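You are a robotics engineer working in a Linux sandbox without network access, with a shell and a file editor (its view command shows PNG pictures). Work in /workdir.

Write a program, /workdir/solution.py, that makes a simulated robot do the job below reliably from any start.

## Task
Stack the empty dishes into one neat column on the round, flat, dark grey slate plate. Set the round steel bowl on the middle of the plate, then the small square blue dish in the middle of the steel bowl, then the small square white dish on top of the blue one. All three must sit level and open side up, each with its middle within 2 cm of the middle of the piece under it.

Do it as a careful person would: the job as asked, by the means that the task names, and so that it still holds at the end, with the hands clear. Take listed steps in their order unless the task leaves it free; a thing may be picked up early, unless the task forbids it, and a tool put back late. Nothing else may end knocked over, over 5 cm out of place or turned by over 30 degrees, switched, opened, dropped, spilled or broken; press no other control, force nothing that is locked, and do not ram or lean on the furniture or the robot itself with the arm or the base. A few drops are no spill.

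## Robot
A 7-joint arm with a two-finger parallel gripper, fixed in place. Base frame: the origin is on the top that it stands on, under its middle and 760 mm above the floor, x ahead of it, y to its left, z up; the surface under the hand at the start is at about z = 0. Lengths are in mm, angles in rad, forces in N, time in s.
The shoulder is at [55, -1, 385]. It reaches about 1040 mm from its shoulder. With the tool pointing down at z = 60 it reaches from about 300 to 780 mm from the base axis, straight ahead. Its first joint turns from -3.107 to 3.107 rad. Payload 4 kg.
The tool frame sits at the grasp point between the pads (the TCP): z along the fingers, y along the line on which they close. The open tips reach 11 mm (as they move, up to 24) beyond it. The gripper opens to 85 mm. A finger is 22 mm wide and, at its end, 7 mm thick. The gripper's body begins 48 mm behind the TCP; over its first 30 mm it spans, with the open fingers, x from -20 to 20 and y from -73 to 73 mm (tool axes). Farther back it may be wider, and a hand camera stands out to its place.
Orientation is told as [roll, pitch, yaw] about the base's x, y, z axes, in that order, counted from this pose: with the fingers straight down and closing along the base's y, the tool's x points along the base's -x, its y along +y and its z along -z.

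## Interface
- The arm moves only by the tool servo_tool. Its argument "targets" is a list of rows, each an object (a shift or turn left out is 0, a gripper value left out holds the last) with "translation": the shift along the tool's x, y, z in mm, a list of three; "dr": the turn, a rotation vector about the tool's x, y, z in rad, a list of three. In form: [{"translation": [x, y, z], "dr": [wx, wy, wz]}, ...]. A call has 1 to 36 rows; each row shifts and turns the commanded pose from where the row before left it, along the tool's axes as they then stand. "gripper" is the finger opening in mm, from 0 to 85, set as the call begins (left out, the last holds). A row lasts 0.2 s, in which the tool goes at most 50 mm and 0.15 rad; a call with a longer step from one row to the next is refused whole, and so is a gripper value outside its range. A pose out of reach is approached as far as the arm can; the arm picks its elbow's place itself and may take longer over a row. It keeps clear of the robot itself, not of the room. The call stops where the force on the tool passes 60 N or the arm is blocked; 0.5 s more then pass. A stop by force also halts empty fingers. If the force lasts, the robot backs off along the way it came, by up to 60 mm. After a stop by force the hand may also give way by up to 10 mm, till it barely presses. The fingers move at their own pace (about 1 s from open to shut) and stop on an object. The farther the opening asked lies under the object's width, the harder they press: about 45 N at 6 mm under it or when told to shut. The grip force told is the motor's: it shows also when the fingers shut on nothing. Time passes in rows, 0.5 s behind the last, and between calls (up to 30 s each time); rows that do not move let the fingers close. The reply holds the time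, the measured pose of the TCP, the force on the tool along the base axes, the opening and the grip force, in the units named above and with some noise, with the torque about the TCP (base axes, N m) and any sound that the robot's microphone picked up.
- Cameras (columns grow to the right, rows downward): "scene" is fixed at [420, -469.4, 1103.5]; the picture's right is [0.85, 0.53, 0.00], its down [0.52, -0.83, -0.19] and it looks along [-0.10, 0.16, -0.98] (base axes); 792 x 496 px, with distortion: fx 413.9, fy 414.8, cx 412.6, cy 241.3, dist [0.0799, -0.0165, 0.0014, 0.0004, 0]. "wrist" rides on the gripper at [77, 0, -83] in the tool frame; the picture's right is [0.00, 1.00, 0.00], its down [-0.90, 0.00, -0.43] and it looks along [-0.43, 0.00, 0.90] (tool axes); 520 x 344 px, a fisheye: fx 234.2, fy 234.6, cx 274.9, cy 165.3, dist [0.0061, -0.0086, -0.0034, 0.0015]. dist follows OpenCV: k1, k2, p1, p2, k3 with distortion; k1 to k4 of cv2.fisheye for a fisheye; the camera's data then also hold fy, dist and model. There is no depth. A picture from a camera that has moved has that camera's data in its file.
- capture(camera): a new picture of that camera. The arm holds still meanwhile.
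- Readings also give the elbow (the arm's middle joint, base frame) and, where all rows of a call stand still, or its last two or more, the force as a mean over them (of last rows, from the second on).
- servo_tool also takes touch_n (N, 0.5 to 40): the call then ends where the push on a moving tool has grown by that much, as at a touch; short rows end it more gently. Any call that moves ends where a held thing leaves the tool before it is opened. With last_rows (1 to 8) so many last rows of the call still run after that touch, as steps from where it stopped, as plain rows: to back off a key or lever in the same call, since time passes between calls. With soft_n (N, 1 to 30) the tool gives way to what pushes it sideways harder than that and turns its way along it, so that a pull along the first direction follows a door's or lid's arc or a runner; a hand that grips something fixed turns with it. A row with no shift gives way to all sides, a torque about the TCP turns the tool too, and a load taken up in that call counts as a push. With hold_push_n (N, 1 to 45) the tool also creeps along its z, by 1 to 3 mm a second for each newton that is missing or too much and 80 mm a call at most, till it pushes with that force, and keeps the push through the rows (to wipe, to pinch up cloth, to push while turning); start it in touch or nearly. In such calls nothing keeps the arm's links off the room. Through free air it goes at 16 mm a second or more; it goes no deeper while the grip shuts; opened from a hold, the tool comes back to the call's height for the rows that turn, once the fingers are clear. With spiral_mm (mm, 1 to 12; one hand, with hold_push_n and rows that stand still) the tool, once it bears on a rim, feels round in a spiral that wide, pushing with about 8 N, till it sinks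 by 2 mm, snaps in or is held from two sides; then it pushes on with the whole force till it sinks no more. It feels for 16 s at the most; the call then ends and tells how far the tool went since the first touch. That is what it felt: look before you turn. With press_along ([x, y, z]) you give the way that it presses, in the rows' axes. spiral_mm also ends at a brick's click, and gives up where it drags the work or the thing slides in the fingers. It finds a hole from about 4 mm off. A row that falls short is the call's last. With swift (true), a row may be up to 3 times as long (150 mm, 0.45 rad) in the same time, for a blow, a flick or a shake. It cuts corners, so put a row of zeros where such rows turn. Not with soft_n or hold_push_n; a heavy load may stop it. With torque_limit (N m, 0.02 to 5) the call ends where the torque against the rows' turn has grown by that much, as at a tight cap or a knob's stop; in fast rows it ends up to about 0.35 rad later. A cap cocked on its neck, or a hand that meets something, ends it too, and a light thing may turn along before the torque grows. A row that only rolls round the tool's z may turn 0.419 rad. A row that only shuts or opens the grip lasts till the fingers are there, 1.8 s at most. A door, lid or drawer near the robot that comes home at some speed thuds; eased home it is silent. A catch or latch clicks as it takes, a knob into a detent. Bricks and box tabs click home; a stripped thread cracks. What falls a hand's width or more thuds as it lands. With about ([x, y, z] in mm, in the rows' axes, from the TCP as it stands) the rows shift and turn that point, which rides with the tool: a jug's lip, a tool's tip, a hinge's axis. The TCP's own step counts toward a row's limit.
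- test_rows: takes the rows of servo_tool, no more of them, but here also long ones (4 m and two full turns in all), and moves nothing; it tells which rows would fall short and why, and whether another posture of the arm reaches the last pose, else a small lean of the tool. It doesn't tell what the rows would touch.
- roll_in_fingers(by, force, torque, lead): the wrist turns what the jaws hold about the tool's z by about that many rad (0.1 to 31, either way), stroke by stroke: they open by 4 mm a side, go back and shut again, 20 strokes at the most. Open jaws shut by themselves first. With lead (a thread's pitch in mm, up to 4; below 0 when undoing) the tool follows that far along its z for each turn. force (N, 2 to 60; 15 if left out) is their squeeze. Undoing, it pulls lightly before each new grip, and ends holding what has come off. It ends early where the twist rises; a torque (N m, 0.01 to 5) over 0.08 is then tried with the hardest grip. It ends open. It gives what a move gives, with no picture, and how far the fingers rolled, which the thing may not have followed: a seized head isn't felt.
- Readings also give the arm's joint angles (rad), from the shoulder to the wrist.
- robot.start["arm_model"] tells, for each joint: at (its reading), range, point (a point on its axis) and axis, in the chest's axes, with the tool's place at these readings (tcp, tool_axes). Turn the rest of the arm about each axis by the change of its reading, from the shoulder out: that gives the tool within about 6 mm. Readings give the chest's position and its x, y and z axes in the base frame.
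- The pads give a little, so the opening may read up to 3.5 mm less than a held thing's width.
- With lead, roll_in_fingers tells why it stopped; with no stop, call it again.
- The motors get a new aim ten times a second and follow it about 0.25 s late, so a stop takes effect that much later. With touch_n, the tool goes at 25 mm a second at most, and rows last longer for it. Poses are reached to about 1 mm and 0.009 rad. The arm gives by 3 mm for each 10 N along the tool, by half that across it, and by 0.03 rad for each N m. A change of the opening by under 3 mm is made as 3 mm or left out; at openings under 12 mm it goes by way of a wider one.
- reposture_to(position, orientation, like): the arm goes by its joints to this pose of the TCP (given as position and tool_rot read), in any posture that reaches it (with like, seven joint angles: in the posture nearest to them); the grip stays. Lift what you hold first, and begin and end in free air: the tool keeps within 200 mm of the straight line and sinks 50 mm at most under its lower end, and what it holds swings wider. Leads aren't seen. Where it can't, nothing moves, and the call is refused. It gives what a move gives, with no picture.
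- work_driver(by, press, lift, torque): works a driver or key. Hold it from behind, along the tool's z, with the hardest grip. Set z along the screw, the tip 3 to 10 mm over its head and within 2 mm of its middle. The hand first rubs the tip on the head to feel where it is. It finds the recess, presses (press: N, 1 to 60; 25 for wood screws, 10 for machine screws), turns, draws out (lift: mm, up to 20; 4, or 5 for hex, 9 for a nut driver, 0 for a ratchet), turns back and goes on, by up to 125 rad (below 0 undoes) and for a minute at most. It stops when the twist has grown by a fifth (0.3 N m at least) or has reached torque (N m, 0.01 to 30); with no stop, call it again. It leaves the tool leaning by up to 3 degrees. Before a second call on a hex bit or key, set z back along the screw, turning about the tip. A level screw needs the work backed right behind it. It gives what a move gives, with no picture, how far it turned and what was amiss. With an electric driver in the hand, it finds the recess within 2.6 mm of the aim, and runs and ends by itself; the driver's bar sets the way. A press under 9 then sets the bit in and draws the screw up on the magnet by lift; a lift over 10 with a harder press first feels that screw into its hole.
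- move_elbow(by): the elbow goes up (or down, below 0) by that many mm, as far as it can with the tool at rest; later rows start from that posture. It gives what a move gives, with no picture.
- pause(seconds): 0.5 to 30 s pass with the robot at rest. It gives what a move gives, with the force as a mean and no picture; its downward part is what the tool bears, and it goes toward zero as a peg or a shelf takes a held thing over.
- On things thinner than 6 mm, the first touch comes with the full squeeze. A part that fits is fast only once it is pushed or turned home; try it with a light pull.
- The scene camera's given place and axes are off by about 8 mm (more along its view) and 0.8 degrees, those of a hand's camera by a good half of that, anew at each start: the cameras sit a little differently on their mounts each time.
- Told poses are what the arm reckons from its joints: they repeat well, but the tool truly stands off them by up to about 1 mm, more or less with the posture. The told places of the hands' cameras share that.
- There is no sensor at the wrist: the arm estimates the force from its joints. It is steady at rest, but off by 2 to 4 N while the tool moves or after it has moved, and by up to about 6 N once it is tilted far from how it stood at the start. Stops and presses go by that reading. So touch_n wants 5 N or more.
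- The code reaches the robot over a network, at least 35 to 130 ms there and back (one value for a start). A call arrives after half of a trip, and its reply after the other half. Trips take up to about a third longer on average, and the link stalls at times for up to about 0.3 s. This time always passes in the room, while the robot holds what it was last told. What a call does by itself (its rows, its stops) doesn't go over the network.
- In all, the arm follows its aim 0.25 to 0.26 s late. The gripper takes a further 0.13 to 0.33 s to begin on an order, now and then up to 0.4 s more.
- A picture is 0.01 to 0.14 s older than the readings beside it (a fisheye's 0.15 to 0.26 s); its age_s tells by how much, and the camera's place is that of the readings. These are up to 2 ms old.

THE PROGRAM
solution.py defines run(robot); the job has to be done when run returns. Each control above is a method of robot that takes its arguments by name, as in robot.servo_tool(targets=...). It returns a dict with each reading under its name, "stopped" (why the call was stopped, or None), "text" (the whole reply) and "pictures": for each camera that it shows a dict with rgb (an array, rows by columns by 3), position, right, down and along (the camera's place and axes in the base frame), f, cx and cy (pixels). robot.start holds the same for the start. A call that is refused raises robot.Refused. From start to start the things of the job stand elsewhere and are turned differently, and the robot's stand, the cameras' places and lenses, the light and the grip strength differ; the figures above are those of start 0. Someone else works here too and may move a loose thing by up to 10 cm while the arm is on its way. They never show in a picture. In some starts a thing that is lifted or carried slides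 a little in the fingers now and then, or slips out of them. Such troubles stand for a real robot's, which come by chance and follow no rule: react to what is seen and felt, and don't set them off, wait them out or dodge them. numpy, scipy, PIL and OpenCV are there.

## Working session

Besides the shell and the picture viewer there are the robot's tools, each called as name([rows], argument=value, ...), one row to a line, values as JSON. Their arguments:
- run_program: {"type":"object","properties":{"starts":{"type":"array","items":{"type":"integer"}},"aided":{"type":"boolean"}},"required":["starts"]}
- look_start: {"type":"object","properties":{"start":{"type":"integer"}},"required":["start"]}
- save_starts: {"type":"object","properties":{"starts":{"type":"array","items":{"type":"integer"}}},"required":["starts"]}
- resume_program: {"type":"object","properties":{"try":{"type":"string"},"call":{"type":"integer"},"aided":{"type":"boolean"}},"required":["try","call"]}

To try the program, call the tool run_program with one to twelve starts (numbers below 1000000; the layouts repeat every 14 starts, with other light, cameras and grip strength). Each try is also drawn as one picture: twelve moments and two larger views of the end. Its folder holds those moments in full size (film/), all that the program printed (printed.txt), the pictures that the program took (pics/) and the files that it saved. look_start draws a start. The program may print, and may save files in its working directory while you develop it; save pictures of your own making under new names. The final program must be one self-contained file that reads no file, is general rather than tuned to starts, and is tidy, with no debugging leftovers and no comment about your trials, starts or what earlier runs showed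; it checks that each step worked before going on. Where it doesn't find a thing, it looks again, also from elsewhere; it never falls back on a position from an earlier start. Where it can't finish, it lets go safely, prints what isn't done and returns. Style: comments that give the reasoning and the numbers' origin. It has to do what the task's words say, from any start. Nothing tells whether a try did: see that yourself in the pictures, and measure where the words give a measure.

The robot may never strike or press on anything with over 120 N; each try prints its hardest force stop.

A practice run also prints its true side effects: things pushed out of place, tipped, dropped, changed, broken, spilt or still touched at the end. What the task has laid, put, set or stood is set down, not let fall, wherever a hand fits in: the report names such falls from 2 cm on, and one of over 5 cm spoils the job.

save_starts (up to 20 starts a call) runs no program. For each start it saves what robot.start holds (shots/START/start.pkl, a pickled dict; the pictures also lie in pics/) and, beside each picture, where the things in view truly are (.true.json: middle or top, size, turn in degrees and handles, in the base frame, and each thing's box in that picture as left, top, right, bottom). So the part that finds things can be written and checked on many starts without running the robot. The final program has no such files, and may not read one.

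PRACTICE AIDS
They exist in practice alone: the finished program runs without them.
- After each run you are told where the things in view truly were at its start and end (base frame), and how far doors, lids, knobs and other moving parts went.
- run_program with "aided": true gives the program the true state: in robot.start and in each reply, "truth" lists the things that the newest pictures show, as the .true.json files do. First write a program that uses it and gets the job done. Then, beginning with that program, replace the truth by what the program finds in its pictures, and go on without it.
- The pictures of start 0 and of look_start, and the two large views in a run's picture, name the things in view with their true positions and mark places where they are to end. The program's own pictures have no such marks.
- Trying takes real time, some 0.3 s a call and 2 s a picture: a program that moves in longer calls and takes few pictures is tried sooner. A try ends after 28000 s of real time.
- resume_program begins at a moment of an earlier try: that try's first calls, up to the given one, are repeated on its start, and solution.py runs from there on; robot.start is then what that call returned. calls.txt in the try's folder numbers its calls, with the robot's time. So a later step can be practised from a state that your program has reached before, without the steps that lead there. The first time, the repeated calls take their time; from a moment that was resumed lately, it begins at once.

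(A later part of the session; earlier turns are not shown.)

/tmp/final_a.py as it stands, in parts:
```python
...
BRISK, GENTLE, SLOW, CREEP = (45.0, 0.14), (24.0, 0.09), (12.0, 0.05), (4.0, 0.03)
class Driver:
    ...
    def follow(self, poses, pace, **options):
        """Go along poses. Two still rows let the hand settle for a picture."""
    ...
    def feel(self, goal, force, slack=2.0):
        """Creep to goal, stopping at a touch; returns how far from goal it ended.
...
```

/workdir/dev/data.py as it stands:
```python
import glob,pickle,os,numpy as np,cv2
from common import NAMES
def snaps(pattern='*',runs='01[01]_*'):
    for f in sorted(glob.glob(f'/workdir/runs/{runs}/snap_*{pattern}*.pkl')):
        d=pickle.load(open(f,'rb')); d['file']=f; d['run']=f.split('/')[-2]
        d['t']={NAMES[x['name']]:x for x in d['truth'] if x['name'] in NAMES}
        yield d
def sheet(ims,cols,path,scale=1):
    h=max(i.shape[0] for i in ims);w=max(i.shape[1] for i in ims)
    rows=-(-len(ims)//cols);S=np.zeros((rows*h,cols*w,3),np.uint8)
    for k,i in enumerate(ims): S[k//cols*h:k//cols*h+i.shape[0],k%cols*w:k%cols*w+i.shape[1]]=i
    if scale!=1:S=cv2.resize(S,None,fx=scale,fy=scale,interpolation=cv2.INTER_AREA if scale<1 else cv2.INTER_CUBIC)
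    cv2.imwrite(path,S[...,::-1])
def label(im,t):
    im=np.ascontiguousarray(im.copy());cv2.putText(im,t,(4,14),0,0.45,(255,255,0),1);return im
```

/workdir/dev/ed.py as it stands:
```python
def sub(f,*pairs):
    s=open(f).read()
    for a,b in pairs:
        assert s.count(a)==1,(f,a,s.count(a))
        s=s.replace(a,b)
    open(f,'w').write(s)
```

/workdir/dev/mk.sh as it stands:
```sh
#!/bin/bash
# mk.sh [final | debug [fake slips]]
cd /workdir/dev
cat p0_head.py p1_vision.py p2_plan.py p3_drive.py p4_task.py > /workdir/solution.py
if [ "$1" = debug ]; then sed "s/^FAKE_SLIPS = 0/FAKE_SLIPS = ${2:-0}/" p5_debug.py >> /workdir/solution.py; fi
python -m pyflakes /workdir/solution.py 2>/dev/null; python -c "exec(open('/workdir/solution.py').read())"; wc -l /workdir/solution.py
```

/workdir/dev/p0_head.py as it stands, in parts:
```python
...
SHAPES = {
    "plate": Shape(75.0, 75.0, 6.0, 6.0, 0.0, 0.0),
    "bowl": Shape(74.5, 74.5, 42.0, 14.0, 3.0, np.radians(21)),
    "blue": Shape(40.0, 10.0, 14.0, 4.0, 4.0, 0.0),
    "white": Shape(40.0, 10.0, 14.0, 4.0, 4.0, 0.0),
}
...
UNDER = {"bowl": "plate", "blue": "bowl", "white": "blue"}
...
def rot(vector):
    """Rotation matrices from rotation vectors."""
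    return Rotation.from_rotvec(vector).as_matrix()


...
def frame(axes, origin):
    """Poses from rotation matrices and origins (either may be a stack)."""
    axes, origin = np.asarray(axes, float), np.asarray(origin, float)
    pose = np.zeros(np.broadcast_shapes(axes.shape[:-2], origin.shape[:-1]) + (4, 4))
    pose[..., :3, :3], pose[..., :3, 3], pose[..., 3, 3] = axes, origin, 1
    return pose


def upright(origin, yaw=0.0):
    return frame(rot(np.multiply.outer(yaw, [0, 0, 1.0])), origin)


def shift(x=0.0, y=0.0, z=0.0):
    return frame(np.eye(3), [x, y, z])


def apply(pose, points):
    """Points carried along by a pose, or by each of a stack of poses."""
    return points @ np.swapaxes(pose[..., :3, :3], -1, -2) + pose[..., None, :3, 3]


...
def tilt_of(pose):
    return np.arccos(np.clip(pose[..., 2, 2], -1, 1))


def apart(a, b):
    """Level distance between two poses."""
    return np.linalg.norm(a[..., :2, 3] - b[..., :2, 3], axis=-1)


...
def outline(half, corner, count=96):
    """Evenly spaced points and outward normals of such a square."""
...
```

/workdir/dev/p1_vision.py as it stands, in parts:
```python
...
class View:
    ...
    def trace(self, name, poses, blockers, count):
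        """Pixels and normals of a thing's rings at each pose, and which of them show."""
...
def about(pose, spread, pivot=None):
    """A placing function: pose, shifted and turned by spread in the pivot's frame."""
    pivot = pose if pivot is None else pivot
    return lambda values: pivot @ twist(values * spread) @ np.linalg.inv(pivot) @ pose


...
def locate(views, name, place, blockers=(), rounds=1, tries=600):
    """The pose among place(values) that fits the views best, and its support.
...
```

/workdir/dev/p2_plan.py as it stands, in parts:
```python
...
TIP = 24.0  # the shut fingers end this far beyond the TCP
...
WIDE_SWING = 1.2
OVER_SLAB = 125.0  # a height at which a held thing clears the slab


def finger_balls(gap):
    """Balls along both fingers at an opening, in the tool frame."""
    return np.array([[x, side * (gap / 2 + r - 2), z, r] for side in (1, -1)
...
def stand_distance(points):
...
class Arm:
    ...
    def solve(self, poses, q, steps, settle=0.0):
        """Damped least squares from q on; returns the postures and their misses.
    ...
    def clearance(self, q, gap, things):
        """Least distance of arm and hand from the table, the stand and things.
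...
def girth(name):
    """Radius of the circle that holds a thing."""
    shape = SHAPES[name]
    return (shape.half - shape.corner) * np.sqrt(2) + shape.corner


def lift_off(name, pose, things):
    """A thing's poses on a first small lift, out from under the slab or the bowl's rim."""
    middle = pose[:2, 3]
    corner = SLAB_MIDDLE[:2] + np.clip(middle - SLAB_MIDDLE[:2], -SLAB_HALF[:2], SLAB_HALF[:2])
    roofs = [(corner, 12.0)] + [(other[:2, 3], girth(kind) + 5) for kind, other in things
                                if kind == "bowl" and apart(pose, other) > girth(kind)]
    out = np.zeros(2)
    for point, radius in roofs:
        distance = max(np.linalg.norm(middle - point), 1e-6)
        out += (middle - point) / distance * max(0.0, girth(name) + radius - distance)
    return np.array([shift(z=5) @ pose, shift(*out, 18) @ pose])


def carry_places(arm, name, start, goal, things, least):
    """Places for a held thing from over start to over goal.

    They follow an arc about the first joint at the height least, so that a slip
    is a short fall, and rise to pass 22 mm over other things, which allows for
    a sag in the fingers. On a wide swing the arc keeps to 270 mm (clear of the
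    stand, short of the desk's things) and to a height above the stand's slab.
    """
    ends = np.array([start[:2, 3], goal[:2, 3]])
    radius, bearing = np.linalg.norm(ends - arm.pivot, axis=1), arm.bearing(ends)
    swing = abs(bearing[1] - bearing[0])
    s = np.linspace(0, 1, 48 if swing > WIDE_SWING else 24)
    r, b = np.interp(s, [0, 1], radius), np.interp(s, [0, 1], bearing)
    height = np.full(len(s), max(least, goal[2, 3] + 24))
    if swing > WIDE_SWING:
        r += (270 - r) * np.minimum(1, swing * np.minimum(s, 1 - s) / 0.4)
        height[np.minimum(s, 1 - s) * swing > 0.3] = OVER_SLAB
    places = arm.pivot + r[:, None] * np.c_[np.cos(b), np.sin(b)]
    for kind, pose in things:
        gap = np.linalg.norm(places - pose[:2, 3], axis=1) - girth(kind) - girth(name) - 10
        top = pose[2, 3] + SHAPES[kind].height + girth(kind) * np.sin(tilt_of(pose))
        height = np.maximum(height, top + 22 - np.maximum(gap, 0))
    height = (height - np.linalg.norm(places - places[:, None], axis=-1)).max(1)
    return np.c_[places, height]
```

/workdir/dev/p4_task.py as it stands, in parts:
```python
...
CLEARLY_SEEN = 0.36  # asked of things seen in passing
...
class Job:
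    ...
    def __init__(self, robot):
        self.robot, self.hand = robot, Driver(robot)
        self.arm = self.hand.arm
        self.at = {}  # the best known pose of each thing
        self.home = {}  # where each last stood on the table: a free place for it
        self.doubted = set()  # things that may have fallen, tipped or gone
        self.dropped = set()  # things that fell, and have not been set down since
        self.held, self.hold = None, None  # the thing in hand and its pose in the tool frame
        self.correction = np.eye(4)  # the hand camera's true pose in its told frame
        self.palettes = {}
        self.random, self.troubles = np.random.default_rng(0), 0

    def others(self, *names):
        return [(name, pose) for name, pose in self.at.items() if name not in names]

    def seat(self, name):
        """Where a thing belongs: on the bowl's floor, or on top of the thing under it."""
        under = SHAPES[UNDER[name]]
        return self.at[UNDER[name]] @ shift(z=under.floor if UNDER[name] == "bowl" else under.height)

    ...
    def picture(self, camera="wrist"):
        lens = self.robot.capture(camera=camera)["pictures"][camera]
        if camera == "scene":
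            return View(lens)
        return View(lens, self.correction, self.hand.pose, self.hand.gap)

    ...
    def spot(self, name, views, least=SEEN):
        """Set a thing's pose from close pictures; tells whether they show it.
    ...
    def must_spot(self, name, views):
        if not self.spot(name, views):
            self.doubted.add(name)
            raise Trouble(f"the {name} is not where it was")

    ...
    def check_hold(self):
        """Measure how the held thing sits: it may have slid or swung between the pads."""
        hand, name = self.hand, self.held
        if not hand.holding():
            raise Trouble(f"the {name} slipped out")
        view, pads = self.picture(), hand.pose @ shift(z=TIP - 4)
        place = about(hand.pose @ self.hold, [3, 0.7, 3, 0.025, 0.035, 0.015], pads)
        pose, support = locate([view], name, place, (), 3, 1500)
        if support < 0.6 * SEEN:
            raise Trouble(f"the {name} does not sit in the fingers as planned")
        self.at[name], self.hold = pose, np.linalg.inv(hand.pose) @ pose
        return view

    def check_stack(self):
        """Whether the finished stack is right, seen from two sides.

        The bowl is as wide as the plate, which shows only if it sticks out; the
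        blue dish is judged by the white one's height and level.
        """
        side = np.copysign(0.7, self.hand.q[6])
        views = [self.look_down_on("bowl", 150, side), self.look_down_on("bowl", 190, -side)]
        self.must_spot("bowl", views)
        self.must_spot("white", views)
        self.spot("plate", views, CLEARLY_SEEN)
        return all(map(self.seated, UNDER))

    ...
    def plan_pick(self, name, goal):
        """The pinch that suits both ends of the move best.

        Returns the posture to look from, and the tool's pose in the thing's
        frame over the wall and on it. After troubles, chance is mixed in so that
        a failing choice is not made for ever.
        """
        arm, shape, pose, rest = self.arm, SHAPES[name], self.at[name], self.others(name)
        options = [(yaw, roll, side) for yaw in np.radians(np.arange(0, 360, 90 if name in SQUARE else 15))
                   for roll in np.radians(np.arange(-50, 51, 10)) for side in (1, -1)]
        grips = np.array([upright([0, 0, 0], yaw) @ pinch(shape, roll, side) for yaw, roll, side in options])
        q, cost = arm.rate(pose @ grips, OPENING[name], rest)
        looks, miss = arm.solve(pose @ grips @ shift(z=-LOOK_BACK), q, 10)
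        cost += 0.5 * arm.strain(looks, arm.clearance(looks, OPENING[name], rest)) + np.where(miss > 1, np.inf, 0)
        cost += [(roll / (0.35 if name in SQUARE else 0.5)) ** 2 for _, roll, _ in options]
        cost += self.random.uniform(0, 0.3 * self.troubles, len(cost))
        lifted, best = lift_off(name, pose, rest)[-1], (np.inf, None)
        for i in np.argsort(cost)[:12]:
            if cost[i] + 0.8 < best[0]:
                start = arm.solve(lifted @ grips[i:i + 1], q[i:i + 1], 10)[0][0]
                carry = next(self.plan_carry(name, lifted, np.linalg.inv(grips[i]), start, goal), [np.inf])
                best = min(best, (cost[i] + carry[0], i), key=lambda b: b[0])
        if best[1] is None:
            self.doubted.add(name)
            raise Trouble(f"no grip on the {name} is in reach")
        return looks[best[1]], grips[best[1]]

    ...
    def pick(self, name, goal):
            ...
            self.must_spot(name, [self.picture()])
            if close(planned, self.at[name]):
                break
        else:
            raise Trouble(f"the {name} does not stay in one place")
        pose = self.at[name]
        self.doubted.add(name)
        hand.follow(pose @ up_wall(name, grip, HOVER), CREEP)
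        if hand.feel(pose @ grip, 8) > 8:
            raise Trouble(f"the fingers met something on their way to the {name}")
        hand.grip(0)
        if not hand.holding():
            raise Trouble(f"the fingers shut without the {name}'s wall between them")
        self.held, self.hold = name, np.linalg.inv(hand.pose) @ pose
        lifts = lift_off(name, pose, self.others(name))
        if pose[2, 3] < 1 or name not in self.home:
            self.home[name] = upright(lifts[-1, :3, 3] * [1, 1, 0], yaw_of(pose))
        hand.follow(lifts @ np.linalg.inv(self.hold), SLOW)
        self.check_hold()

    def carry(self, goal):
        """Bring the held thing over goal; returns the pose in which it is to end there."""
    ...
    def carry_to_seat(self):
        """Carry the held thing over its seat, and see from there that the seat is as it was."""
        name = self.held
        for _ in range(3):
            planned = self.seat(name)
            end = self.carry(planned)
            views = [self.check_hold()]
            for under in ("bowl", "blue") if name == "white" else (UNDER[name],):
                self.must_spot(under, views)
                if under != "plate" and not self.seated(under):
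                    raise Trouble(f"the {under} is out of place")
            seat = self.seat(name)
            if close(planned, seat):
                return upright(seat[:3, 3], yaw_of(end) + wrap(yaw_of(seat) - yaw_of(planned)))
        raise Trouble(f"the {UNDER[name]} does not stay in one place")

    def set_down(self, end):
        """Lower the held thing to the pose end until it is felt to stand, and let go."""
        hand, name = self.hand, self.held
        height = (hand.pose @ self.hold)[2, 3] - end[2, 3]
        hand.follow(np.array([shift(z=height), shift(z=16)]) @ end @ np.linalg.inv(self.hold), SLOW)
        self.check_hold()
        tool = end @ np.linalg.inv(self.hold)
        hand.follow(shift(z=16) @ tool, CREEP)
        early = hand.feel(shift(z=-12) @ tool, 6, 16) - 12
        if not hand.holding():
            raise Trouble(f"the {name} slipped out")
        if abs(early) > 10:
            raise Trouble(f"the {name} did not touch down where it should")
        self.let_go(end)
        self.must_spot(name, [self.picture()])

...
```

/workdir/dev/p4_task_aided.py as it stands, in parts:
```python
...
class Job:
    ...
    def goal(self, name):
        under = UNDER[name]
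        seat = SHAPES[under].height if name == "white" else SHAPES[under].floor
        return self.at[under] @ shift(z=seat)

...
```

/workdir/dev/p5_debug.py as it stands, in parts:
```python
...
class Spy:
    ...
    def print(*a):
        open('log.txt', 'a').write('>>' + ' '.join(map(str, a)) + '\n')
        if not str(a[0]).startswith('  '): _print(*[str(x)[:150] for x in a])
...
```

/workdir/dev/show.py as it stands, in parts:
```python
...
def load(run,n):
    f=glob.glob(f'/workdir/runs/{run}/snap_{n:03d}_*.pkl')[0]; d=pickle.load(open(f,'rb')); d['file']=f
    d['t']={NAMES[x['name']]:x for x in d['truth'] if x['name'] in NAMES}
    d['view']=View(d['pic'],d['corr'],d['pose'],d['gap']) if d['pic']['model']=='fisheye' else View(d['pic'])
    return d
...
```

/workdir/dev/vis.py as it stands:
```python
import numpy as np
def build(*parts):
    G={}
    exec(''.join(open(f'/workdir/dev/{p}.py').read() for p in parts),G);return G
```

```bash
cd /workdir; grep -B4 "fingers met" runs/018_start201/log.txt | cut -c1-290 | grep -v "^>>  " | head -24; cd dev; python show.py 018_start209:23,24,39,40 018_start201:49,50
```

```text
#49 pick 6 {} | time_s: 362.9 | position: [266.5, 36.3, 75.1] | tool_rot: [0.0, -0.347, -2.597] | wrist_force: [0.1, 1.7, -0.4] | mean force: [0.55, 1.81, -0.69] | finger_gap: 27.5 | grasp_force: 0.1 | joint angles: [0.274, 0.792, -0.026, 2.314, 0.274, 0.386, -0.023]
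#50 pick 3 {} | time_s: 365.8 | position: [266.9, 36.3, 76.0] | tool_rot: [0.0, -0.347, -2.606] | wrist_force: [0.0, 2.2, -1.9] | mean force: [-0.1, 2.24, -1.56] | finger_gap: 27.5 | grasp_force: 0.0 | joint angles: [0.269, 0.791, -0.028, 2.313, 0.271, 0.389, -0.024]
#50 pick 15 {'touch_n': 8} | time_s: 368.8 | position: [267.5, 36.6, 44.0] | tool_rot: [0.004, -0.354, -2.608] | wrist_force: [0.1, -0.1, -0.5] | finger_gap: 27.5 | grasp_force: 0.1 | joint angles: [0.295, 0.894, 0.002, 2.295, 0.281, 0.309, -0.042] | stopped in row 12: the force on the too
#50 pick 5 {'touch_n': 8} | time_s: 369.9 | position: [267.4, 36.3, 44.0] | tool_rot: [0.004, -0.354, -2.608] | wrist_force: [0.4, -0.2, 0.2] | finger_gap: 27.5 | grasp_force: 0.4 | joint angles: [0.295, 0.895, 0.003, 2.295, 0.281, 0.309, -0.042] | stopped in row 3: the force on the tool c
>>Trouble: the fingers met something on their way to the white
--
#53 pick 6 {} | time_s: 403.7 | position: [266.1, 36.2, 76.1] | tool_rot: [0.0, -0.349, -2.599] | wrist_force: [0.4, 0.6, 0.3] | mean force: [0.42, 0.47, 0.1] | finger_gap: 28.6 | grasp_force: 0.0 | joint angles: [0.269, 0.791, -0.033, 2.314, 0.286, 0.393, -0.038]
#54 pick 3 {} | time_s: 406.1 | position: [266.8, 35.7, 76.1] | tool_rot: [0.0, -0.349, -2.59] | wrist_force: [0.9, 2.2, -0.9] | mean force: [0.91, 2.06, -0.85] | finger_gap: 28.6 | grasp_force: 0.1 | joint angles: [0.271, 0.791, -0.033, 2.313, 0.291, 0.393, -0.035]
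#54 pick 15 {'touch_n': 8} | time_s: 409.0 | position: [267.7, 35.8, 43.9] | tool_rot: [0.002, -0.349, -2.599] | wrist_force: [0.6, 0.9, 0.2] | finger_gap: 28.6 | grasp_force: 0.1 | joint angles: [0.291, 0.894, -0.002, 2.299, 0.302, 0.302, -0.052] | stopped in row 12: the force on the tool
#54 pick 5 {'touch_n': 8} | time_s: 410.2 | position: [267.2, 35.9, 43.9] | tool_rot: [0.006, -0.347, -2.599] | wrist_force: [-1.3, 2.1, -0.9] | finger_gap: 28.6 | grasp_force: 0.2 | joint angles: [0.297, 0.894, 0.002, 2.304, 0.302, 0.295, -0.056] | stopped in row 3: the force on the tool 
>>Trouble: the fingers met something on their way to the white
--
#57 pick 6 {} | time_s: 445.0 | position: [266.4, 36.9, 75.5] | tool_rot: [0.0, -0.349, -2.604] | wrist_force: [0.7, 0.1, -2.3] | mean force: [0.85, -0.05, -2.38] | finger_gap: 28.6 | grasp_force: 0.0 | joint angles: [0.262, 0.792, -0.044, 2.313, 0.298, 0.393, -0.054]
#58 pick 3 {} | time_s: 447.9 | position: [266.6, 35.5, 75.8] | tool_rot: [0.0, -0.349, -2.595] | wrist_force: [0.0, 0.8, -1.7] | mean force: [0.07, 0.77, -1.76] | finger_gap: 28.6 | grasp_force: 0.0 | joint angles: [0.262, 0.792, -0.04, 2.314, 0.304, 0.391, -0.051]
#58 pick 15 {'touch_n': 8} | time_s: 450.9 | position: [267.4, 36.1, 43.9] | tool_rot: [0.002, -0.349, -2.595] | wrist_force: [0.3, 0.6, 0.5] | finger_gap: 28.6 | grasp_force: 0.0 | joint angles: [0.29, 0.894, -0.007, 2.3, 0.318, 0.3, -0.068] | stopped in row 12: the force on the tool chan
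#58 pick 5 {'touch_n': 8} | time_s: 452.1 | position: [267.4, 35.9, 43.8] | tool_rot: [0.003, -0.349, -2.604] | wrist_force: [1.4, 0.8, -0.7] | finger_gap: 28.6 | grasp_force: 0.1 | joint angles: [0.286, 0.894, -0.007, 2.3, 0.314, 0.3, -0.07] | stopped in row 3: the force on the tool chang
>>Trouble: the fingers met something on their way to the white
--
#61 pick 7 {} | time_s: 484.8 | position: [268.1, 37.7, 75.5] | tool_rot: [-0.002, -0.523, -2.601] | wrist_force: [1.2, -0.9, -1.9] | mean force: [1.03, -0.52, -2.02] | finger_gap: 27.9 | grasp_force: 0.0 | joint angles: [0.281, 0.874, -0.063, 2.145, 0.246, 0.654, -0.03]
#62 pick 3 {} | time_s: 487.4 | position: [270.6, 36.9, 75.2] | tool_rot: [-0.002, -0.523, -2.601] | wrist_force: [1.6, 0.1, -1.2] | mean force: [1.51, -0.1, -1.15] | finger_gap: 27.9 | grasp_force: 0.1 | joint angles: [0.278, 0.876, -0.061, 2.138, 0.248, 0.66, -0.026]
#62 pick 15 {'touch_n': 8} | time_s: 490.5 | position: [270.0, 36.7, 43.9] | tool_rot: [0.0, -0.523, -2.601] | wrist_force: [1.4, 0.4, 0.1] | finger_gap: 27.9 | grasp_force: 0.8 | joint angles: [0.291, 0.963, -0.044, 2.124, 0.26, 0.585, -0.042] | stopped in row 13: the force on the tool ch
#62 pick 5 {'touch_n': 8} | time_s: 491.6 | position: [269.8, 36.8, 43.9] | tool_rot: [0.0, -0.523, -2.601] | wrist_force: [1.3, 0.6, 0.3] | finger_gap: 27.9 | grasp_force: 0.4 | joint angles: [0.291, 0.963, -0.044, 2.126, 0.26, 0.585, -0.04] | stopped in row 3: the force on the tool chang
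>>Trouble: the fingers met something on their way to the white
--
```

View /tmp/s.png

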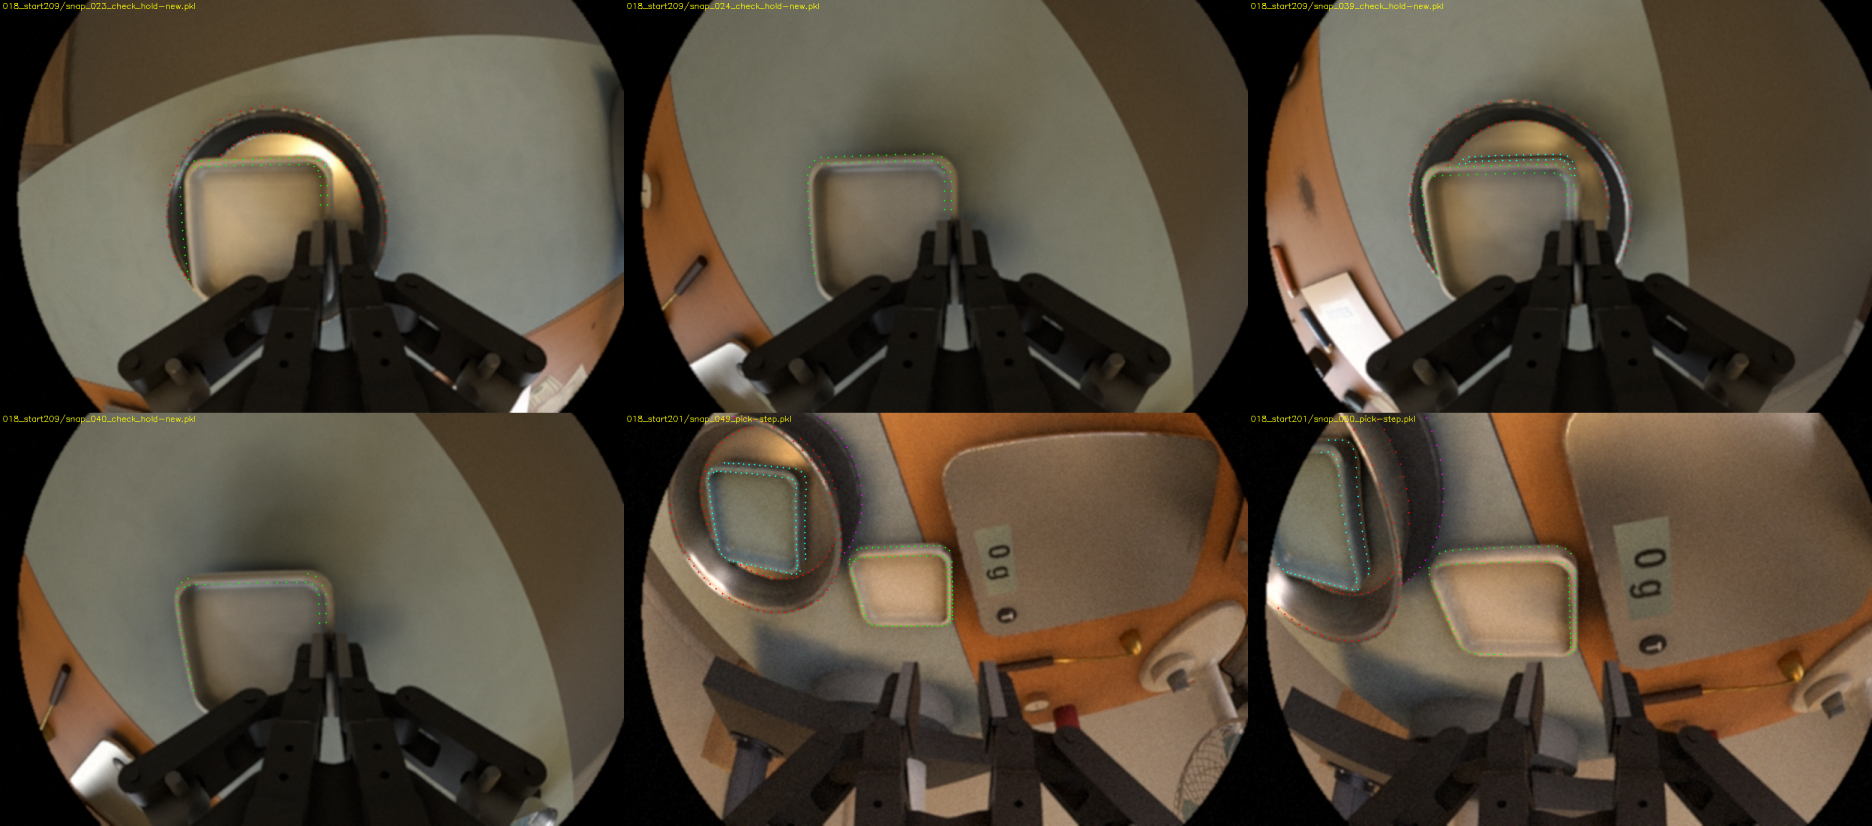

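```bash
cd /workdir/dev; cat t6.py; cat t4.py; nproc; ls /workdir/runs/*/snap_*check_hold* | wc -l
```

```text
from show import *
np.set_printoptions(precision=1,suppress=True,linewidth=170)
ds=[]
for f in sorted(glob.glob('/workdir/runs/012*/snap_*check_hold*')):
    ds.append(load(f.split('/')[-2],int(f.split('snap_')[1][:3])))
for spread in ([3,.7,3,.05,.08,.02],[3,.7,3,.02,.03,.01],[3,.5,3,.01,.015,.01],[3,.5,3,.003,.003,.005]):
    E=[]
    for d in ds:
        n=d['held']
        if n=='bowl': continue
        x=d['t'][n]; pads=d['pose']@shift(z=TIP-4)
        # prior: the true turn is taken as that of the first hold after the pick
        k=int(d['file'].split('snap_')[1][:3]); j=k
        while glob.glob(d['file'].split('snap_')[0]+f'snap_{j-1:03d}_check_hold*'): j-=1
        hold=load(d['file'].split('/')[-2],j)['hold']
        P,s=locate([d['view']],n,about(d['pose']@hold,spread,pads),(),3,1500)
        e=(P@shift(z=7))[:3,3]-x['centre']; e=d['pose'][:3,:3].T@e
        E.append([*e,np.degrees(tilt_of(P))-x['tilt'],s*100])
    E=np.array(E); print(spread,'mean',E.mean(0),'rms',np.sqrt((E**2).mean(0)),'max',np.abs(E).max(0),'min s',E[:,4].min())
from show import *
np.set_printoptions(precision=1,suppress=True,linewidth=170)
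for run in sys.argv[1:]:
  print(run)
  for f in sorted(glob.glob(f'/workdir/runs/{run}/snap_*check_hold*')):
    d=pickle.load(open(f,'rb')); t={NAMES[x['name']]:x for x in d['truth'] if x['name'] in NAMES}
    n=d['held']; x=t[n]
    c=np.linalg.inv(d['pose'])@np.r_[x['centre'],1]; e=d['hold']@[0,0,SHAPES[n].height/2,1]
    print(f.split('snap_')[1][:3],n,'gap %.1f'%d['gap'],'true in tool',c[:3],'planned',e[:3],'tilt',x['tilt'],'tool tilt %.0f'%(180-np.degrees(tilt_of(d['pose']))),'z',x['centre'][2])
2
233
```

```bash
cd /workdir/dev; cat > t10.py <<'EOF'
from show import *
from multiprocessing import Pool
np.set_printoptions(precision=1,suppress=True,linewidth=170)
series=[]
for run in sorted(glob.glob('/workdir/runs/01[2-8]*')):
    last=-9
    for f in sorted(glob.glob(run+'/snap_*check_hold*')):
        k=int(f.split('snap_')[1][:3])
        if k!=last+1: series.append([])
        series[-1].append((run.split('/')[-1],k)); last=k
def sagged(tool,hold,name,down,side,spread):
    shape=SHAPES[name]; pads=tool@shift(z=TIP-4)
    g=-tool[2,:3]*[1,0,1]; g/=np.linalg.norm(g); h=np.cross([0,1,0],g)
    base=np.linalg.inv(pads)@tool@hold
    def place(v):
        t=np.outer(np.abs(v[:,2]+0.2)*down-1.0,g)+np.outer(v[:,0]*side,h)+np.outer(v[:,1]*0.7,[0,1,0])
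        return pads@frame(rot(v[:,3:]*spread),t)@base
    return place
def one(a):
    mode,ser=a; out=[]; hold=None
    for run,k in ser:
        d=load(run,k); n=d['held']
        if n not in d['t']: continue
        if hold is None: hold=d['hold']
        x=d['t'][n]; pads=d['pose']@shift(z=TIP-4)
        if mode[0]=='seq':
            sp=np.array(mode[1],float)
            if n=='bowl': sp[[0,2]]*=mode[2]
            P,s=locate([d['view']],n,about(d['pose']@hold,sp,pads),(),3,1500); hold=np.linalg.inv(d['pose'])@P
        else:
            _,dd,db,side,sp=mode
            P,s=locate([d['view']],n,sagged(d['pose'],hold,n,db if n=='bowl' else dd,side,np.array(sp)),(),3,1500)
        e=(P@shift(z=SHAPES[n].height/2))[:3,3]-x['centre']
        out.append((run,k,n,np.hypot(*e[:2]),e[2],np.degrees(tilt_of(P))-x['tilt'],s))
    return out
if __name__=='__main__':
  modes=eval(sys.argv[1])
  with Pool(2) as p:
    for m in modes:
        R=sum(p.map(one,[(m,s) for s in series]),[])
        print(m)
        for kind in ('bowl','dish'):
            rows=[r for r in R if (r[2]=='bowl')==(kind=='bowl')]; E=np.array([r[3:] for r in rows])
            print('  ',kind,len(E),'xy rms %.1f max %.1f | z mean %.1f rms %.1f max %.1f | tilt rms %.1f max %.1f | support min %.2f'%(np.sqrt((E[:,0]**2).mean()),E[:,0].max(),E[:,1].mean(),np.sqrt((E[:,1]**2).mean()),np.abs(E[:,1]).max(),np.sqrt((E[:,2]**2).mean()),np.abs(E[:,2]).max(),E[:,3].min()))
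            print('      worst',[(r[0][2:],r[1],*np.round(r[3:],1).tolist()) for r in sorted(rows,key=lambda r:-np.hypot(r[3],r[4]))[:4]])
EOF
time python t10.py "[('seq',[3,.7,3,.025,.035,.015],1),('seq',[3,.7,3,.025,.035,.015],3),('sag',4,10,2,[.025,.035,.015]),('sag',4,10,3,[.04,.05,.015])]"
```

```text
('seq', [3, 0.7, 3, 0.025, 0.035, 0.015], 1)
   bowl 79 xy rms 2.4 max 10.9 | z mean 1.8 rms 4.5 max 26.1 | tilt rms 1.4 max 5.9 | support min 0.10
      worst [('8_start201', 16, 10.2, 26.1, -5.9, 0.1), ('8_start206', 9, 10.9, 23.9, -5.3, 0.1), ('8_start205', 8, 4.8, 9.6, 4.0, 0.3), ('8_start206', 10, 5.7, 7.7, 2.9, 0.2)]
   dish 154 xy rms 1.5 max 3.8 | z mean -0.2 rms 1.6 max 6.9 | tilt rms 1.3 max 5.5 | support min 0.14
      worst [('8_start209', 40, 1.3, -6.9, -0.6, 0.4), ('8_start206', 29, 2.1, 5.9, -5.5, 0.1), ('8_start209', 39, 2.4, -5.5, 0.8, 0.3), ('8_start209', 24, 1.5, -5.6, -1.2, 0.3)]
('seq', [3, 0.7, 3, 0.025, 0.035, 0.015], 3)
   bowl 79 xy rms 1.6 max 4.1 | z mean 0.8 rms 1.6 max 6.3 | tilt rms 0.9 max 3.3 | support min 0.16
      worst [('8_start201', 10, 3.4, 6.3, -0.2, 0.2), ('8_start201', 16, 3.2, -5.1, -3.3, 0.3), ('6_start10', 14, 4.1, 2.3, -0.6, 0.4), ('6_start10', 13, 3.7, 2.8, -0.5, 0.4)]
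   dish 154 xy rms 1.5 max 3.8 | z mean -0.2 rms 1.6 max 6.9 | tilt rms 1.3 max 5.5 | support min 0.14
      worst [('8_start209', 40, 1.3, -6.9, -0.6, 0.4), ('8_start206', 29, 2.1, 5.9, -5.5, 0.1), ('8_start209', 39, 2.4, -5.5, 0.8, 0.3), ('8_start209', 24, 1.5, -5.6, -1.2, 0.3)]
('sag', 4, 10, 2, [0.025, 0.035, 0.015])
   bowl 79 xy rms 1.4 max 4.9 | z mean 0.1 rms 1.2 max 4.7 | tilt rms 0.9 max 2.2 | support min 0.15
      worst [('8_start201', 10, 4.9, 4.7, -0.4, 0.2), ('8_start201', 16, 4.6, -3.9, -1.9, 0.2), ('8_start206', 14, 3.4, 3.3, 0.3, 0.4), ('8_start205', 9, 3.3, -1.0, 0.6, 0.4)]
   dish 154 xy rms 1.5 max 5.5 | z mean -0.1 rms 1.3 max 5.5 | tilt rms 1.2 max 4.5 | support min 0.17
      worst [('2_start12', 37, 5.5, -1.7, -4.5, 0.2), ('8_start209', 16, 1.3, 5.5, 1.1, 0.3), ('2_start12', 38, 1.5, 3.7, -1.5, 0.2), ('2_start12', 45, 2.5, -3.0, -3.3, 0.3)]
('sag', 4, 10, 3, [0.04, 0.05, 0.015])
   bowl 79 xy rms 1.4 max 4.9 | z mean 0.2 rms 1.1 max 4.6 | tilt rms 0.8 max 2.1 | support min 0.16
      worst [('8_start201', 10, 4.9, 4.6, -0.2, 0.2), ('8_start206', 14, 3.3, 3.2, 0.5, 0.4), ('6_start20', 12, 1.6, 2.7, -1.9, 0.4), ('8_start207', 13, 1.9, -2.2, -0.7, 0.4)]
   dish 154 xy rms 1.5 max 5.5 | z mean -0.3 rms 1.3 max 5.5 | tilt rms 1.3 max 4.2 | support min 0.18
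      worst [('2_start12', 37, 5.5, -1.7, -4.2, 0.2), ('8_start209', 46, 0.8, -5.5, 1.4, 0.3), ('8_start209', 38, 3.8, -2.8, 0.9, 0.4), ('2_start12', 60, 1.9, -3.0, 2.2, 0.4)]
real	1m37.985s
user	2m57.566s
sys	0m10.466s
```

```bash
cd /workdir/dev; cp -r /workdir/dev /tmp/dev_backup_a; python - <<'EOF'
from ed import sub
sub('p2_plan.py',
('''OVER_SLAB = 125.0  # a height at which a held thing clears the slab
''','''OVER_SLAB = 125.0  # a height at which a held thing clears the slab
# The shoulder's torque is used up by the bowl at some 950 mm from the first
# joint, so a thing is drawn in toward this distance as it is lifted.
EASY_REACH = 915.0
'''),
('''def lift_off(name, pose, things):
    """A thing's poses on a first small lift, out from under the slab or the bowl's rim."""
    middle = pose[:2, 3]
''','''def lift_off(arm, name, pose, things):
    """A thing's poses on a first small lift: in from afar, or out from under slab or bowl."""
    middle = pose[:2, 3]
    reach = np.linalg.norm(middle - arm.pivot)
    out = (arm.pivot - middle) / reach * np.clip(reach - EASY_REACH, 0, 40)
'''),
('''    out = np.zeros(2)
''',''),
('''    They follow an arc about the first joint at the height least, so that a slip
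    is a short fall, and rise to pass 22 mm over other things, which allows for
    a sag in the fingers. On a wide swing the arc keeps to 270 mm (clear of the
    stand, short of the desk's things) and to a height above the stand's slab.
    """
''','''    They follow a low arc about the first joint, so that a slip is a short fall,
    but pass over other things by 12 mm more than the thing can slide down in the
    fingers: its wall's height. On a wide swing the arc keeps to 270 mm (clear of
    the stand, short of the desk's things) and to a height above the stand's slab.
    """
    clear = SHAPES[name].height - SHAPES[name].floor + 12
'''),
('max(least, goal[2, 3] + 24)','max(least, goal[2, 3] + clear + 2)'),
('top + 22 - np','top + clear - np'),
)
sub('p4_task.py',
('''        self.held, self.hold = None, None''','''        self.blocked = []  # tool poses at which the fingers met something beside a wall
        self.held, self.hold = None, None'''),
('''        view, pads = self.picture(), hand.pose @ shift(z=TIP - 4)
        place = about(hand.pose @ self.hold, [3, 0.7, 3, 0.025, 0.035, 0.015], pads)
''','''        view, pads = self.picture(), hand.pose @ shift(z=TIP - 4)
        slide = 0.3 * (SHAPES[name].height - SHAPES[name].floor)
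        place = about(hand.pose @ self.hold, [slide, 0.7, slide, 0.025, 0.035, 0.015], pads)
'''),
('''    def check_stack(self):''','''    def peek(self, name, view):
        """Hold the load aside, to where most of a thing under it shows, and take a picture.

        Moving the hand one way is like moving that thing the other way in view.
        """
        hand, arm, load = self.hand, self.arm, (self.held, self.at[self.held])
        rim = outline(SHAPES[self.held].half, SHAPES[self.held].corner, 16)[0]
        steps = upright(girth(self.held) * outline(1, 1, 12)[0])
        q, miss = arm.solve(steps @ hand.pose, np.tile(hand.q, (len(steps), 1)), 10)
        body = apply(steps @ load[1], rim + [0, 0, SHAPES[self.held].height])
        free = (miss < 1) & (arm.clearance(q, 5, self.others(self.held)) > 6) & (stand_distance(body).min(1) > 10)
        if free.any():
            shown = view.trace(name, np.linalg.inv(steps) @ self.at[name], [load], 32)[2].sum(1)
            hand.follow(steps[np.argmax(np.where(free, shown, -1))] @ hand.pose, GENTLE)
        return self.check_hold()

    def check_stack(self):'''),
('''        """The pinch that suits both ends of the move best.

        Returns the posture to look from, and the tool's pose in the thing's
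        frame over the wall and on it. After troubles, chance is mixed in so that
        a failing choice is not made for ever.
''','''        """The pinch that suits both ends of the move best.

        Returns the posture to look from and the tool's pose in the thing's frame.
        Places where the fingers were blocked are shunned, and after troubles
        chance is mixed in so that a failing choice is not made for ever.
'''),
('''        cost += self.random.uniform(''','''        cost += sum(20 * (apart(pose @ grips, tool) < 35) for tool in self.blocked)
        cost += self.random.uniform('''),
('lift_off(name, pose, rest)','lift_off(arm, name, pose, rest)'),
('lift_off(name, pose, self.others(name))','lift_off(self.arm, name, pose, self.others(name))'),
('''        if hand.feel(pose @ grip, 8) > 8:
''','''        if hand.feel(pose @ grip, 8) > 8:
            self.blocked.append(hand.pose)
'''),
('''        name = self.held
        for _ in range(3):
            planned = self.seat(name)
            end = self.carry(planned)
            views = [self.check_hold()]
            for under in ("bowl", "blue") if name == "white" else (UNDER[name],):
                self.must_spot(under, views)
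''','''        name = self.held
        for _ in range(3):
            planned = self.seat(name)
            end = self.carry(planned)
            view = self.check_hold()
            for under in ("bowl", "blue") if name == "white" else (UNDER[name],):
                if not self.spot(under, [view], CLEARLY_SEEN):
                    view = self.peek(under, view)
                    self.must_spot(under, [view])
'''),
('''        """Lower the held thing to the pose end until it is felt to stand, and let go."""
''','''        """Lower the held thing to the pose end until it is felt to stand, and let go.

        Its height in the fingers is seen to some 7 mm, and the arm gives by 2.
        """
'''),
('''        early = hand.feel(shift(z=-12) @ tool, 6, 16) - 12
''','''        early = hand.feel(shift(z=-16) @ tool, 6, 20) - 16
'''),
('''        if abs(early) > 10:''','''        if abs(early) > 13:'''),
)
EOF
./mk.sh debug; grep -n "peek" -r p4_task.py
```

```text
1406 /workdir/solution.py
227:    def peek(self, name, view):
372:                    view = self.peek(under, view)
```

run_program(starts=[201,206,207,209], aided=true)

```text
start 201: the program ran to its end; ended at 196 s after 106 calls; force stops 0; side effects: none; picture: runs/020_start201/film.png
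truly, at the start (base frame, mm): steel parts dish middle [662.0, 731.0, 21.0], turned -61.0 degrees; slate candle plate middle [340.0, 272.0, 3.0], turned 141.0 degrees; nozzle dish middle [199.0, 361.0, 7.0], turned -48.0 degrees; parts dish top [662.0, 731.0, 14.0], turned -61.0 degrees; pin dish middle [269.0, 124.0, 7.0], turned 109.0 degrees
truly, at the end (base frame, mm): steel parts dish middle [340.0, 274.0, 27.0], turned 0.0 degrees; slate candle plate middle [340.0, 272.0, 3.0], turned 141.0 degrees; nozzle dish middle [340.0, 273.0, 27.0], turned -77.0 degrees; parts dish top [340.0, 274.0, 20.0], turned 0.0 degrees; pin dish middle [336.0, 272.0, 41.0], turned 104.0 degrees; kitchen scale tare button middle [268.0, -20.0, 19.0], slid to -0.0 (shut 0.0, open 2.0); kraft notebook middle [636.0, 278.0, 4.0], turned 142.0 degrees; kitchen scale middle [368.0, -42.0, 9.0], turned -135.0 degrees; dial middle [559.0, 7.0, 48.0], turned to 0.0 degrees (shut 0.0, open 355.0); pocket lighter middle [633.0, 110.0, 7.0], turned -57.0 degrees; kitchen timer middle [559.0, 7.0, 17.0], turned -135.0 degrees; pocket lighter middle [704.0, 186.0, 7.0], turned -39.0 degrees; push pin middle [650.0, 30.0, 4.0], turned -135.0 degrees; push pin middle [680.0, 55.0, 4.0], turned -135.0 degrees
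truly, parts that move: kitchen scale tare button slides from 0 (shut) to 2 (open) mm: -0 at the start, -0 to -0 on the way, -0 at the end; dial turns from 0 (shut) to 355 (open) degrees: 0 at the start, 0 to 0 on the way, 0 at the end; ultrasonic bath timer knob turns from 0 (shut) to 270 (open) degrees: 0 at the start, 0 to 0 on the way, 0 at the end; ring box lid turns from 0 (shut) to 100 (open) degrees: -0 at the start, -0 to -0 on the way, -0 at the end; spark wheel turns from 0 (shut) to 360 (open) degrees: 0 at the start, 0 to 0 on the way, 0 at the end; spark wheel turns from 0 (shut) to 360 (open) degrees: 0 at the start, 0 to 0 on the way, 0 at the end; ultrasonic bath power button slides from 0 (shut) to 2 (open) mm: -0 at the start, -0 to -0 on the way, -0 at the end; desk fan speed dial turns from 0 (shut) to 120 (open) degrees: 0 at the start, 0 to 0 on the way, 0 at the end
Trouble: stopped in row 21: the held thing left the tool; the commanded pose is now the measured one
Done: bowl, blue dish and white dish are stacked on the plate.
END [('bowl', [340.0, 274.0, 27.0], 0), ('plate', [340.0, 272.0, 3.0], 0), ('blue', [340.0, 273.0, 27.0], 0), ('white', [336.0, 272.0, 41.0], 0)] cpu 73

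start 206: the program ran to its end; ended at 190 s after 101 calls; force stops 0; side effects: none; picture: runs/020_start206/film.png
truly, at the start (base frame, mm): steel parts dish middle [671.0, 647.0, 21.0], turned 171.0 degrees; slate candle plate middle [317.0, 390.0, 3.0], turned 50.0 degrees; nozzle dish middle [284.0, 73.0, 7.0], turned 63.0 degrees; parts dish top [671.0, 647.0, 14.0], turned 171.0 degrees; pin dish middle [359.0, 242.0, 7.0], turned -42.0 degrees; dial middle [594.0, -28.0, 48.0], turned to 0.0 degrees (shut 0.0, open 355.0); kitchen timer middle [594.0, -28.0, 17.0], turned -135.0 degrees; pocket lighter middle [668.0, 75.0, 7.0], turned -57.0 degrees; kitchen scale middle [403.0, -78.0, 9.0], turned -135.0 degrees; kraft notebook middle [671.0, 243.0, 4.0], turned 142.0 degrees; pocket lighter middle [740.0, 151.0, 7.0], turned -39.0 degrees; kitchen scale tare button middle [303.0, -56.0, 19.0], slid to -0.0 (shut 0.0, open 2.0); bath lid middle [641.0, -203.0, 196.0], turned -135.0 degrees; ultrasonic bath timer knob middle [549.0, -159.0, 32.0], turned to 0.0 degrees (shut 0.0, open 270.0); ultrasonic bath middle [641.0, -203.0, 90.0], turned -135.0 degrees; ultrasonic bath power button middle [511.0, -206.0, 26.0], slid to -0.0 (shut 0.0, open 2.0)
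truly, at the end (base frame, mm): steel parts dish middle [315.0, 392.0, 27.0], turned -125.0 degrees; slate candle plate middle [317.0, 390.0, 3.0], turned 50.0 degrees; nozzle dish middle [315.0, 390.0, 27.0], turned 124.0 degrees; parts dish top [315.0, 392.0, 20.0], turned -125.0 degrees; pin dish middle [314.0, 390.0, 41.0], turned 35.0 degrees; kraft notebook middle [671.0, 243.0, 4.0], turned 142.0 degrees
truly, parts that move: dial turns from 0 (shut) to 355 (open) degrees: 0 at the start, 0 to 0 on the way, 0 at the end; kitchen scale tare button slides from 0 (shut) to 2 (open) mm: -0 at the start, -0 to -0 on the way, -0 at the end; ultrasonic bath timer knob turns from 0 (shut) to 270 (open) degrees: 0 at the start, 0 to 0 on the way, 0 at the end; ultrasonic bath power button slides from 0 (shut) to 2 (open) mm: -0 at the start, -0 to -0 on the way, -0 at the end; ring box lid turns from 0 (shut) to 100 (open) degrees: -0 at the start, -0 to -0 on the way, -0 at the end; desk fan speed dial turns from 0 (shut) to 120 (open) degrees: 0 at the start, 0 to 0 on the way, 0 at the end
Trouble: stopped in row 4: the held thing left the tool; the commanded pose is now the measured one
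Done: bowl, blue dish and white dish are stacked on the plate.
END [('bowl', [315.0, 392.0, 27.0], 0), ('plate', [317.0, 390.0, 3.0], 0), ('blue', [315.0, 390.0, 27.0], 0), ('white', [314.0, 390.0, 41.0], 0)] cpu 70

start 207: the program ran to its end; ended at 140 s after 81 calls; force stops 0; side effects: none; picture: runs/020_start207/film.png
truly, at the start (base frame, mm): steel parts dish middle [742.0, 690.0, 21.0], turned 87.0 degrees; slate candle plate middle [576.0, 525.0, 3.0], turned -79.0 degrees; nozzle dish middle [378.0, 386.0, 7.0], turned 160.0 degrees; parts dish top [742.0, 690.0, 14.0], turned 87.0 degrees; pin dish middle [211.0, 342.0, 7.0], turned 44.0 degrees; kraft notebook middle [636.0, 278.0, 4.0], turned 142.0 degrees; dial middle [559.0, 7.0, 48.0], turned to 0.0 degrees (shut 0.0, open 355.0); kitchen scale tare button middle [268.0, -20.0, 19.0], slid to -0.0 (shut 0.0, open 2.0); pocket lighter middle [633.0, 110.0, 7.0], turned -57.0 degrees; kitchen scale middle [368.0, -42.0, 9.0], turned -135.0 degrees; kitchen timer middle [559.0, 7.0, 17.0], turned -135.0 degrees; pocket lighter middle [704.0, 186.0, 7.0], turned -39.0 degrees; push pin middle [650.0, 30.0, 4.0], turned -135.0 degrees
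truly, at the end (base frame, mm): steel parts dish middle [576.0, 526.0, 27.0], turned 90.0 degrees; slate candle plate middle [576.0, 526.0, 3.0], turned -79.0 degrees; nozzle dish middle [576.0, 526.0, 27.0], turned 146.0 degrees; parts dish top [576.0, 526.0, 20.0], turned 90.0 degrees; pin dish middle [572.0, 528.0, 41.0], turned -34.0 degrees; kraft notebook middle [636.0, 278.0, 4.0], turned 142.0 degrees; gift voucher middle [758.0, 349.0, 0.0], its own corners [[736.0, 376.0, 1.0], [722.0, 335.0, 1.0], [772.0, 320.0, 0.0], [803.0, 368.0, 1.0]], 100% lying open; gift voucher middle [756.0, 344.0, 1.0], its own corners [[735.0, 371.0, 2.0], [720.0, 333.0, 1.0], [769.0, 315.0, 1.0], [800.0, 358.0, 1.0]], 100% lying open; torch tail cap middle [885.0, 437.0, 112.0], turned 135.0 degrees; parking ticket middle [818.0, 326.0, 1.0], its own corners [[823.0, 359.0, 2.0], [783.0, 322.0, 1.0], [814.0, 294.0, 1.0], [852.0, 328.0, 2.0]], 100% lying open; pocket torch middle [885.0, 437.0, 52.0], turned 135.0 degrees; till receipt middle [847.0, 372.0, 0.0], its own corners [[810.0, 411.0, 0.0], [811.0, 351.0, 0.0], [878.0, 335.0, 0.0], [887.0, 391.0, 1.0]], 100% lying open; till receipt middle [833.0, 339.0, 1.0], its own corners [[833.0, 379.0, 3.0], [793.0, 334.0, 0.0], [840.0, 298.0, 0.0], [867.0, 345.0, 2.0]], 100% lying open; spark wheel middle [730.0, 215.0, 7.0], turned to 0.0 degrees (shut 0.0, open 360.0); pocket lighter middle [704.0, 186.0, 7.0], turned -39.0 degrees; ring box lid middle [896.0, 359.0, 16.0], turned to -0.0 degrees (shut 0.0, open 100.0)
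truly, parts that move: dial turns from 0 (shut) to 355 (open) degrees: 0 at the start, 0 to 0 on the way, 0 at the end; kitchen scale tare button slides from 0 (shut) to 2 (open) mm: -0 at the start, -0 to -0 on the way, -0 at the end; ring box lid turns from 0 (shut) to 100 (open) degrees: -0 at the start, -0 to -0 on the way, -0 at the end; spark wheel turns from 0 (shut) to 360 (open) degrees: 0 at the start, 0 to 0 on the way, 0 at the end; torch button slides from 0 (shut) to 2 (open) mm: -0 at the start, -0 to -0 on the way, -0 at the end; gas lever slides from 0 (shut) to 3 (open) mm: -0 at the start, -0 to -0 on the way, -0 at the end
Done: bowl, blue dish and white dish are stacked on the plate.
END [('bowl', [576.0, 526.0, 27.0], 0), ('plate', [576.0, 526.0, 3.0], 0), ('blue', [576.0, 526.0, 27.0], 0), ('white', [572.0, 528.0, 41.0], 0)] cpu 42

start 209: the program ran to its end; ended at 356 s after 184 calls; force stops 0; side effects: none; picture: runs/020_start209/film.png
truly, at the start (base frame, mm): steel parts dish middle [258.0, -29.0, 21.0], turned 138.0 degrees; slate candle plate middle [488.0, -34.0, 3.0], turned -70.0 degrees; nozzle dish middle [698.0, 104.0, 7.0], turned -12.0 degrees; parts dish top [258.0, -29.0, 14.0], turned 138.0 degrees; pin dish middle [867.0, 6.0, 7.0], turned 59.0 degrees; kraft notebook middle [354.0, 253.0, 4.0], turned -83.0 degrees; pocket lighter middle [370.0, 367.0, 7.0], turned 96.0 degrees; pocket lighter middle [475.0, 370.0, 7.0], turned 78.0 degrees; gift voucher middle [222.0, 291.0, 1.0], its own corners [[218.0, 258.0, 2.0], [256.0, 274.0, 1.0], [233.0, 321.0, 1.0], [181.0, 312.0, 1.0]], 100% lying open; gift voucher middle [217.0, 289.0, 0.0], its own corners [[214.0, 255.0, 1.0], [253.0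, 274.0, 1.0], [228.0, 320.0, 0.0], [172.0, 308.0, 1.0]], 100% lying open; dial middle [600.0, 390.0, 48.0], turned to 0.0 degrees (shut 0.0, open 355.0); parking ticket middle [191.0, 348.0, 1.0], its own corners [[164.0, 328.0, 2.0], [219.0, 327.0, 1.0], [217.0, 368.0, 1.0], [165.0, 371.0, 2.0]], 100% lying open; can cap middle [300.0, 435.0, 18.0], turned 0.0 degrees; kitchen timer middle [600.0, 390.0, 17.0], turned 0.0 degrees; till receipt middle [171.0, 350.0, 1.0], its own corners [[144.0, 321.0, 3.0], [203.0, 325.0, 0.0], [195.0, 384.0, 0.0], [143.0, 369.0, 2.0]], 100% lying open; push pin middle [520.0, 438.0, 4.0], turned 0.0 degrees
truly, at the end (base frame, mm): steel parts dish middle [490.0, -37.0, 27.0], turned 111.0 degrees; slate candle plate middle [488.0, -34.0, 3.0], turned -70.0 degrees; nozzle dish middle [492.0, -38.0, 27.0], turned -6.0 degrees; parts dish top [490.0, -37.0, 20.0], turned 111.0 degrees; pin dish middle [493.0, -40.0, 41.0], turned 84.0 degrees; kraft notebook middle [354.0, 253.0, 4.0], turned -83.0 degrees; pocket lighter middle [475.0, 370.0, 7.0], turned 78.0 degrees; kitchen scale tare button middle [825.0, 204.0, 19.0], slid to -0.0 (shut 0.0, open 2.0)
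truly, parts that move: dial turns from 0 (shut) to 355 (open) degrees: 0 at the start, 0 to 0 on the way, 0 at the end; kitchen scale tare button slides from 0 (shut) to 2 (open) mm: -0 at the start, -0 to -0 on the way, -0 at the end; ultrasonic bath timer knob turns from 0 (shut) to 270 (open) degrees: 0 at the start, 0 to 0 on the way, 0 at the end; ultrasonic bath power button slides from 0 (shut) to 2 (open) mm: -0 at the start, -0 to -0 on the way, -0 at the end; top desk drawer unit drawer slides from 0 (shut) to 455 (open) mm: 0 at the start, 0 to 0 on the way, 0 at the end
Trouble: stopped in row 6: the held thing left the tool; the commanded pose is now the measured one
Trouble: the blue is not where it was
Trouble: the blue is not where it was
Trouble: stopped in row 7: the held thing left the tool; the commanded pose is now the measured one
Done: bowl, blue dish and white dish are stacked on the plate.
END [('bowl', [490.0, -37.0, 27.0], 0), ('plate', [488.0, -34.0, 3.0], 0), ('blue', [492.0, -38.0, 27.0], 0), ('white', [493.0, -40.0, 41.0], 0)] cpu 136
```

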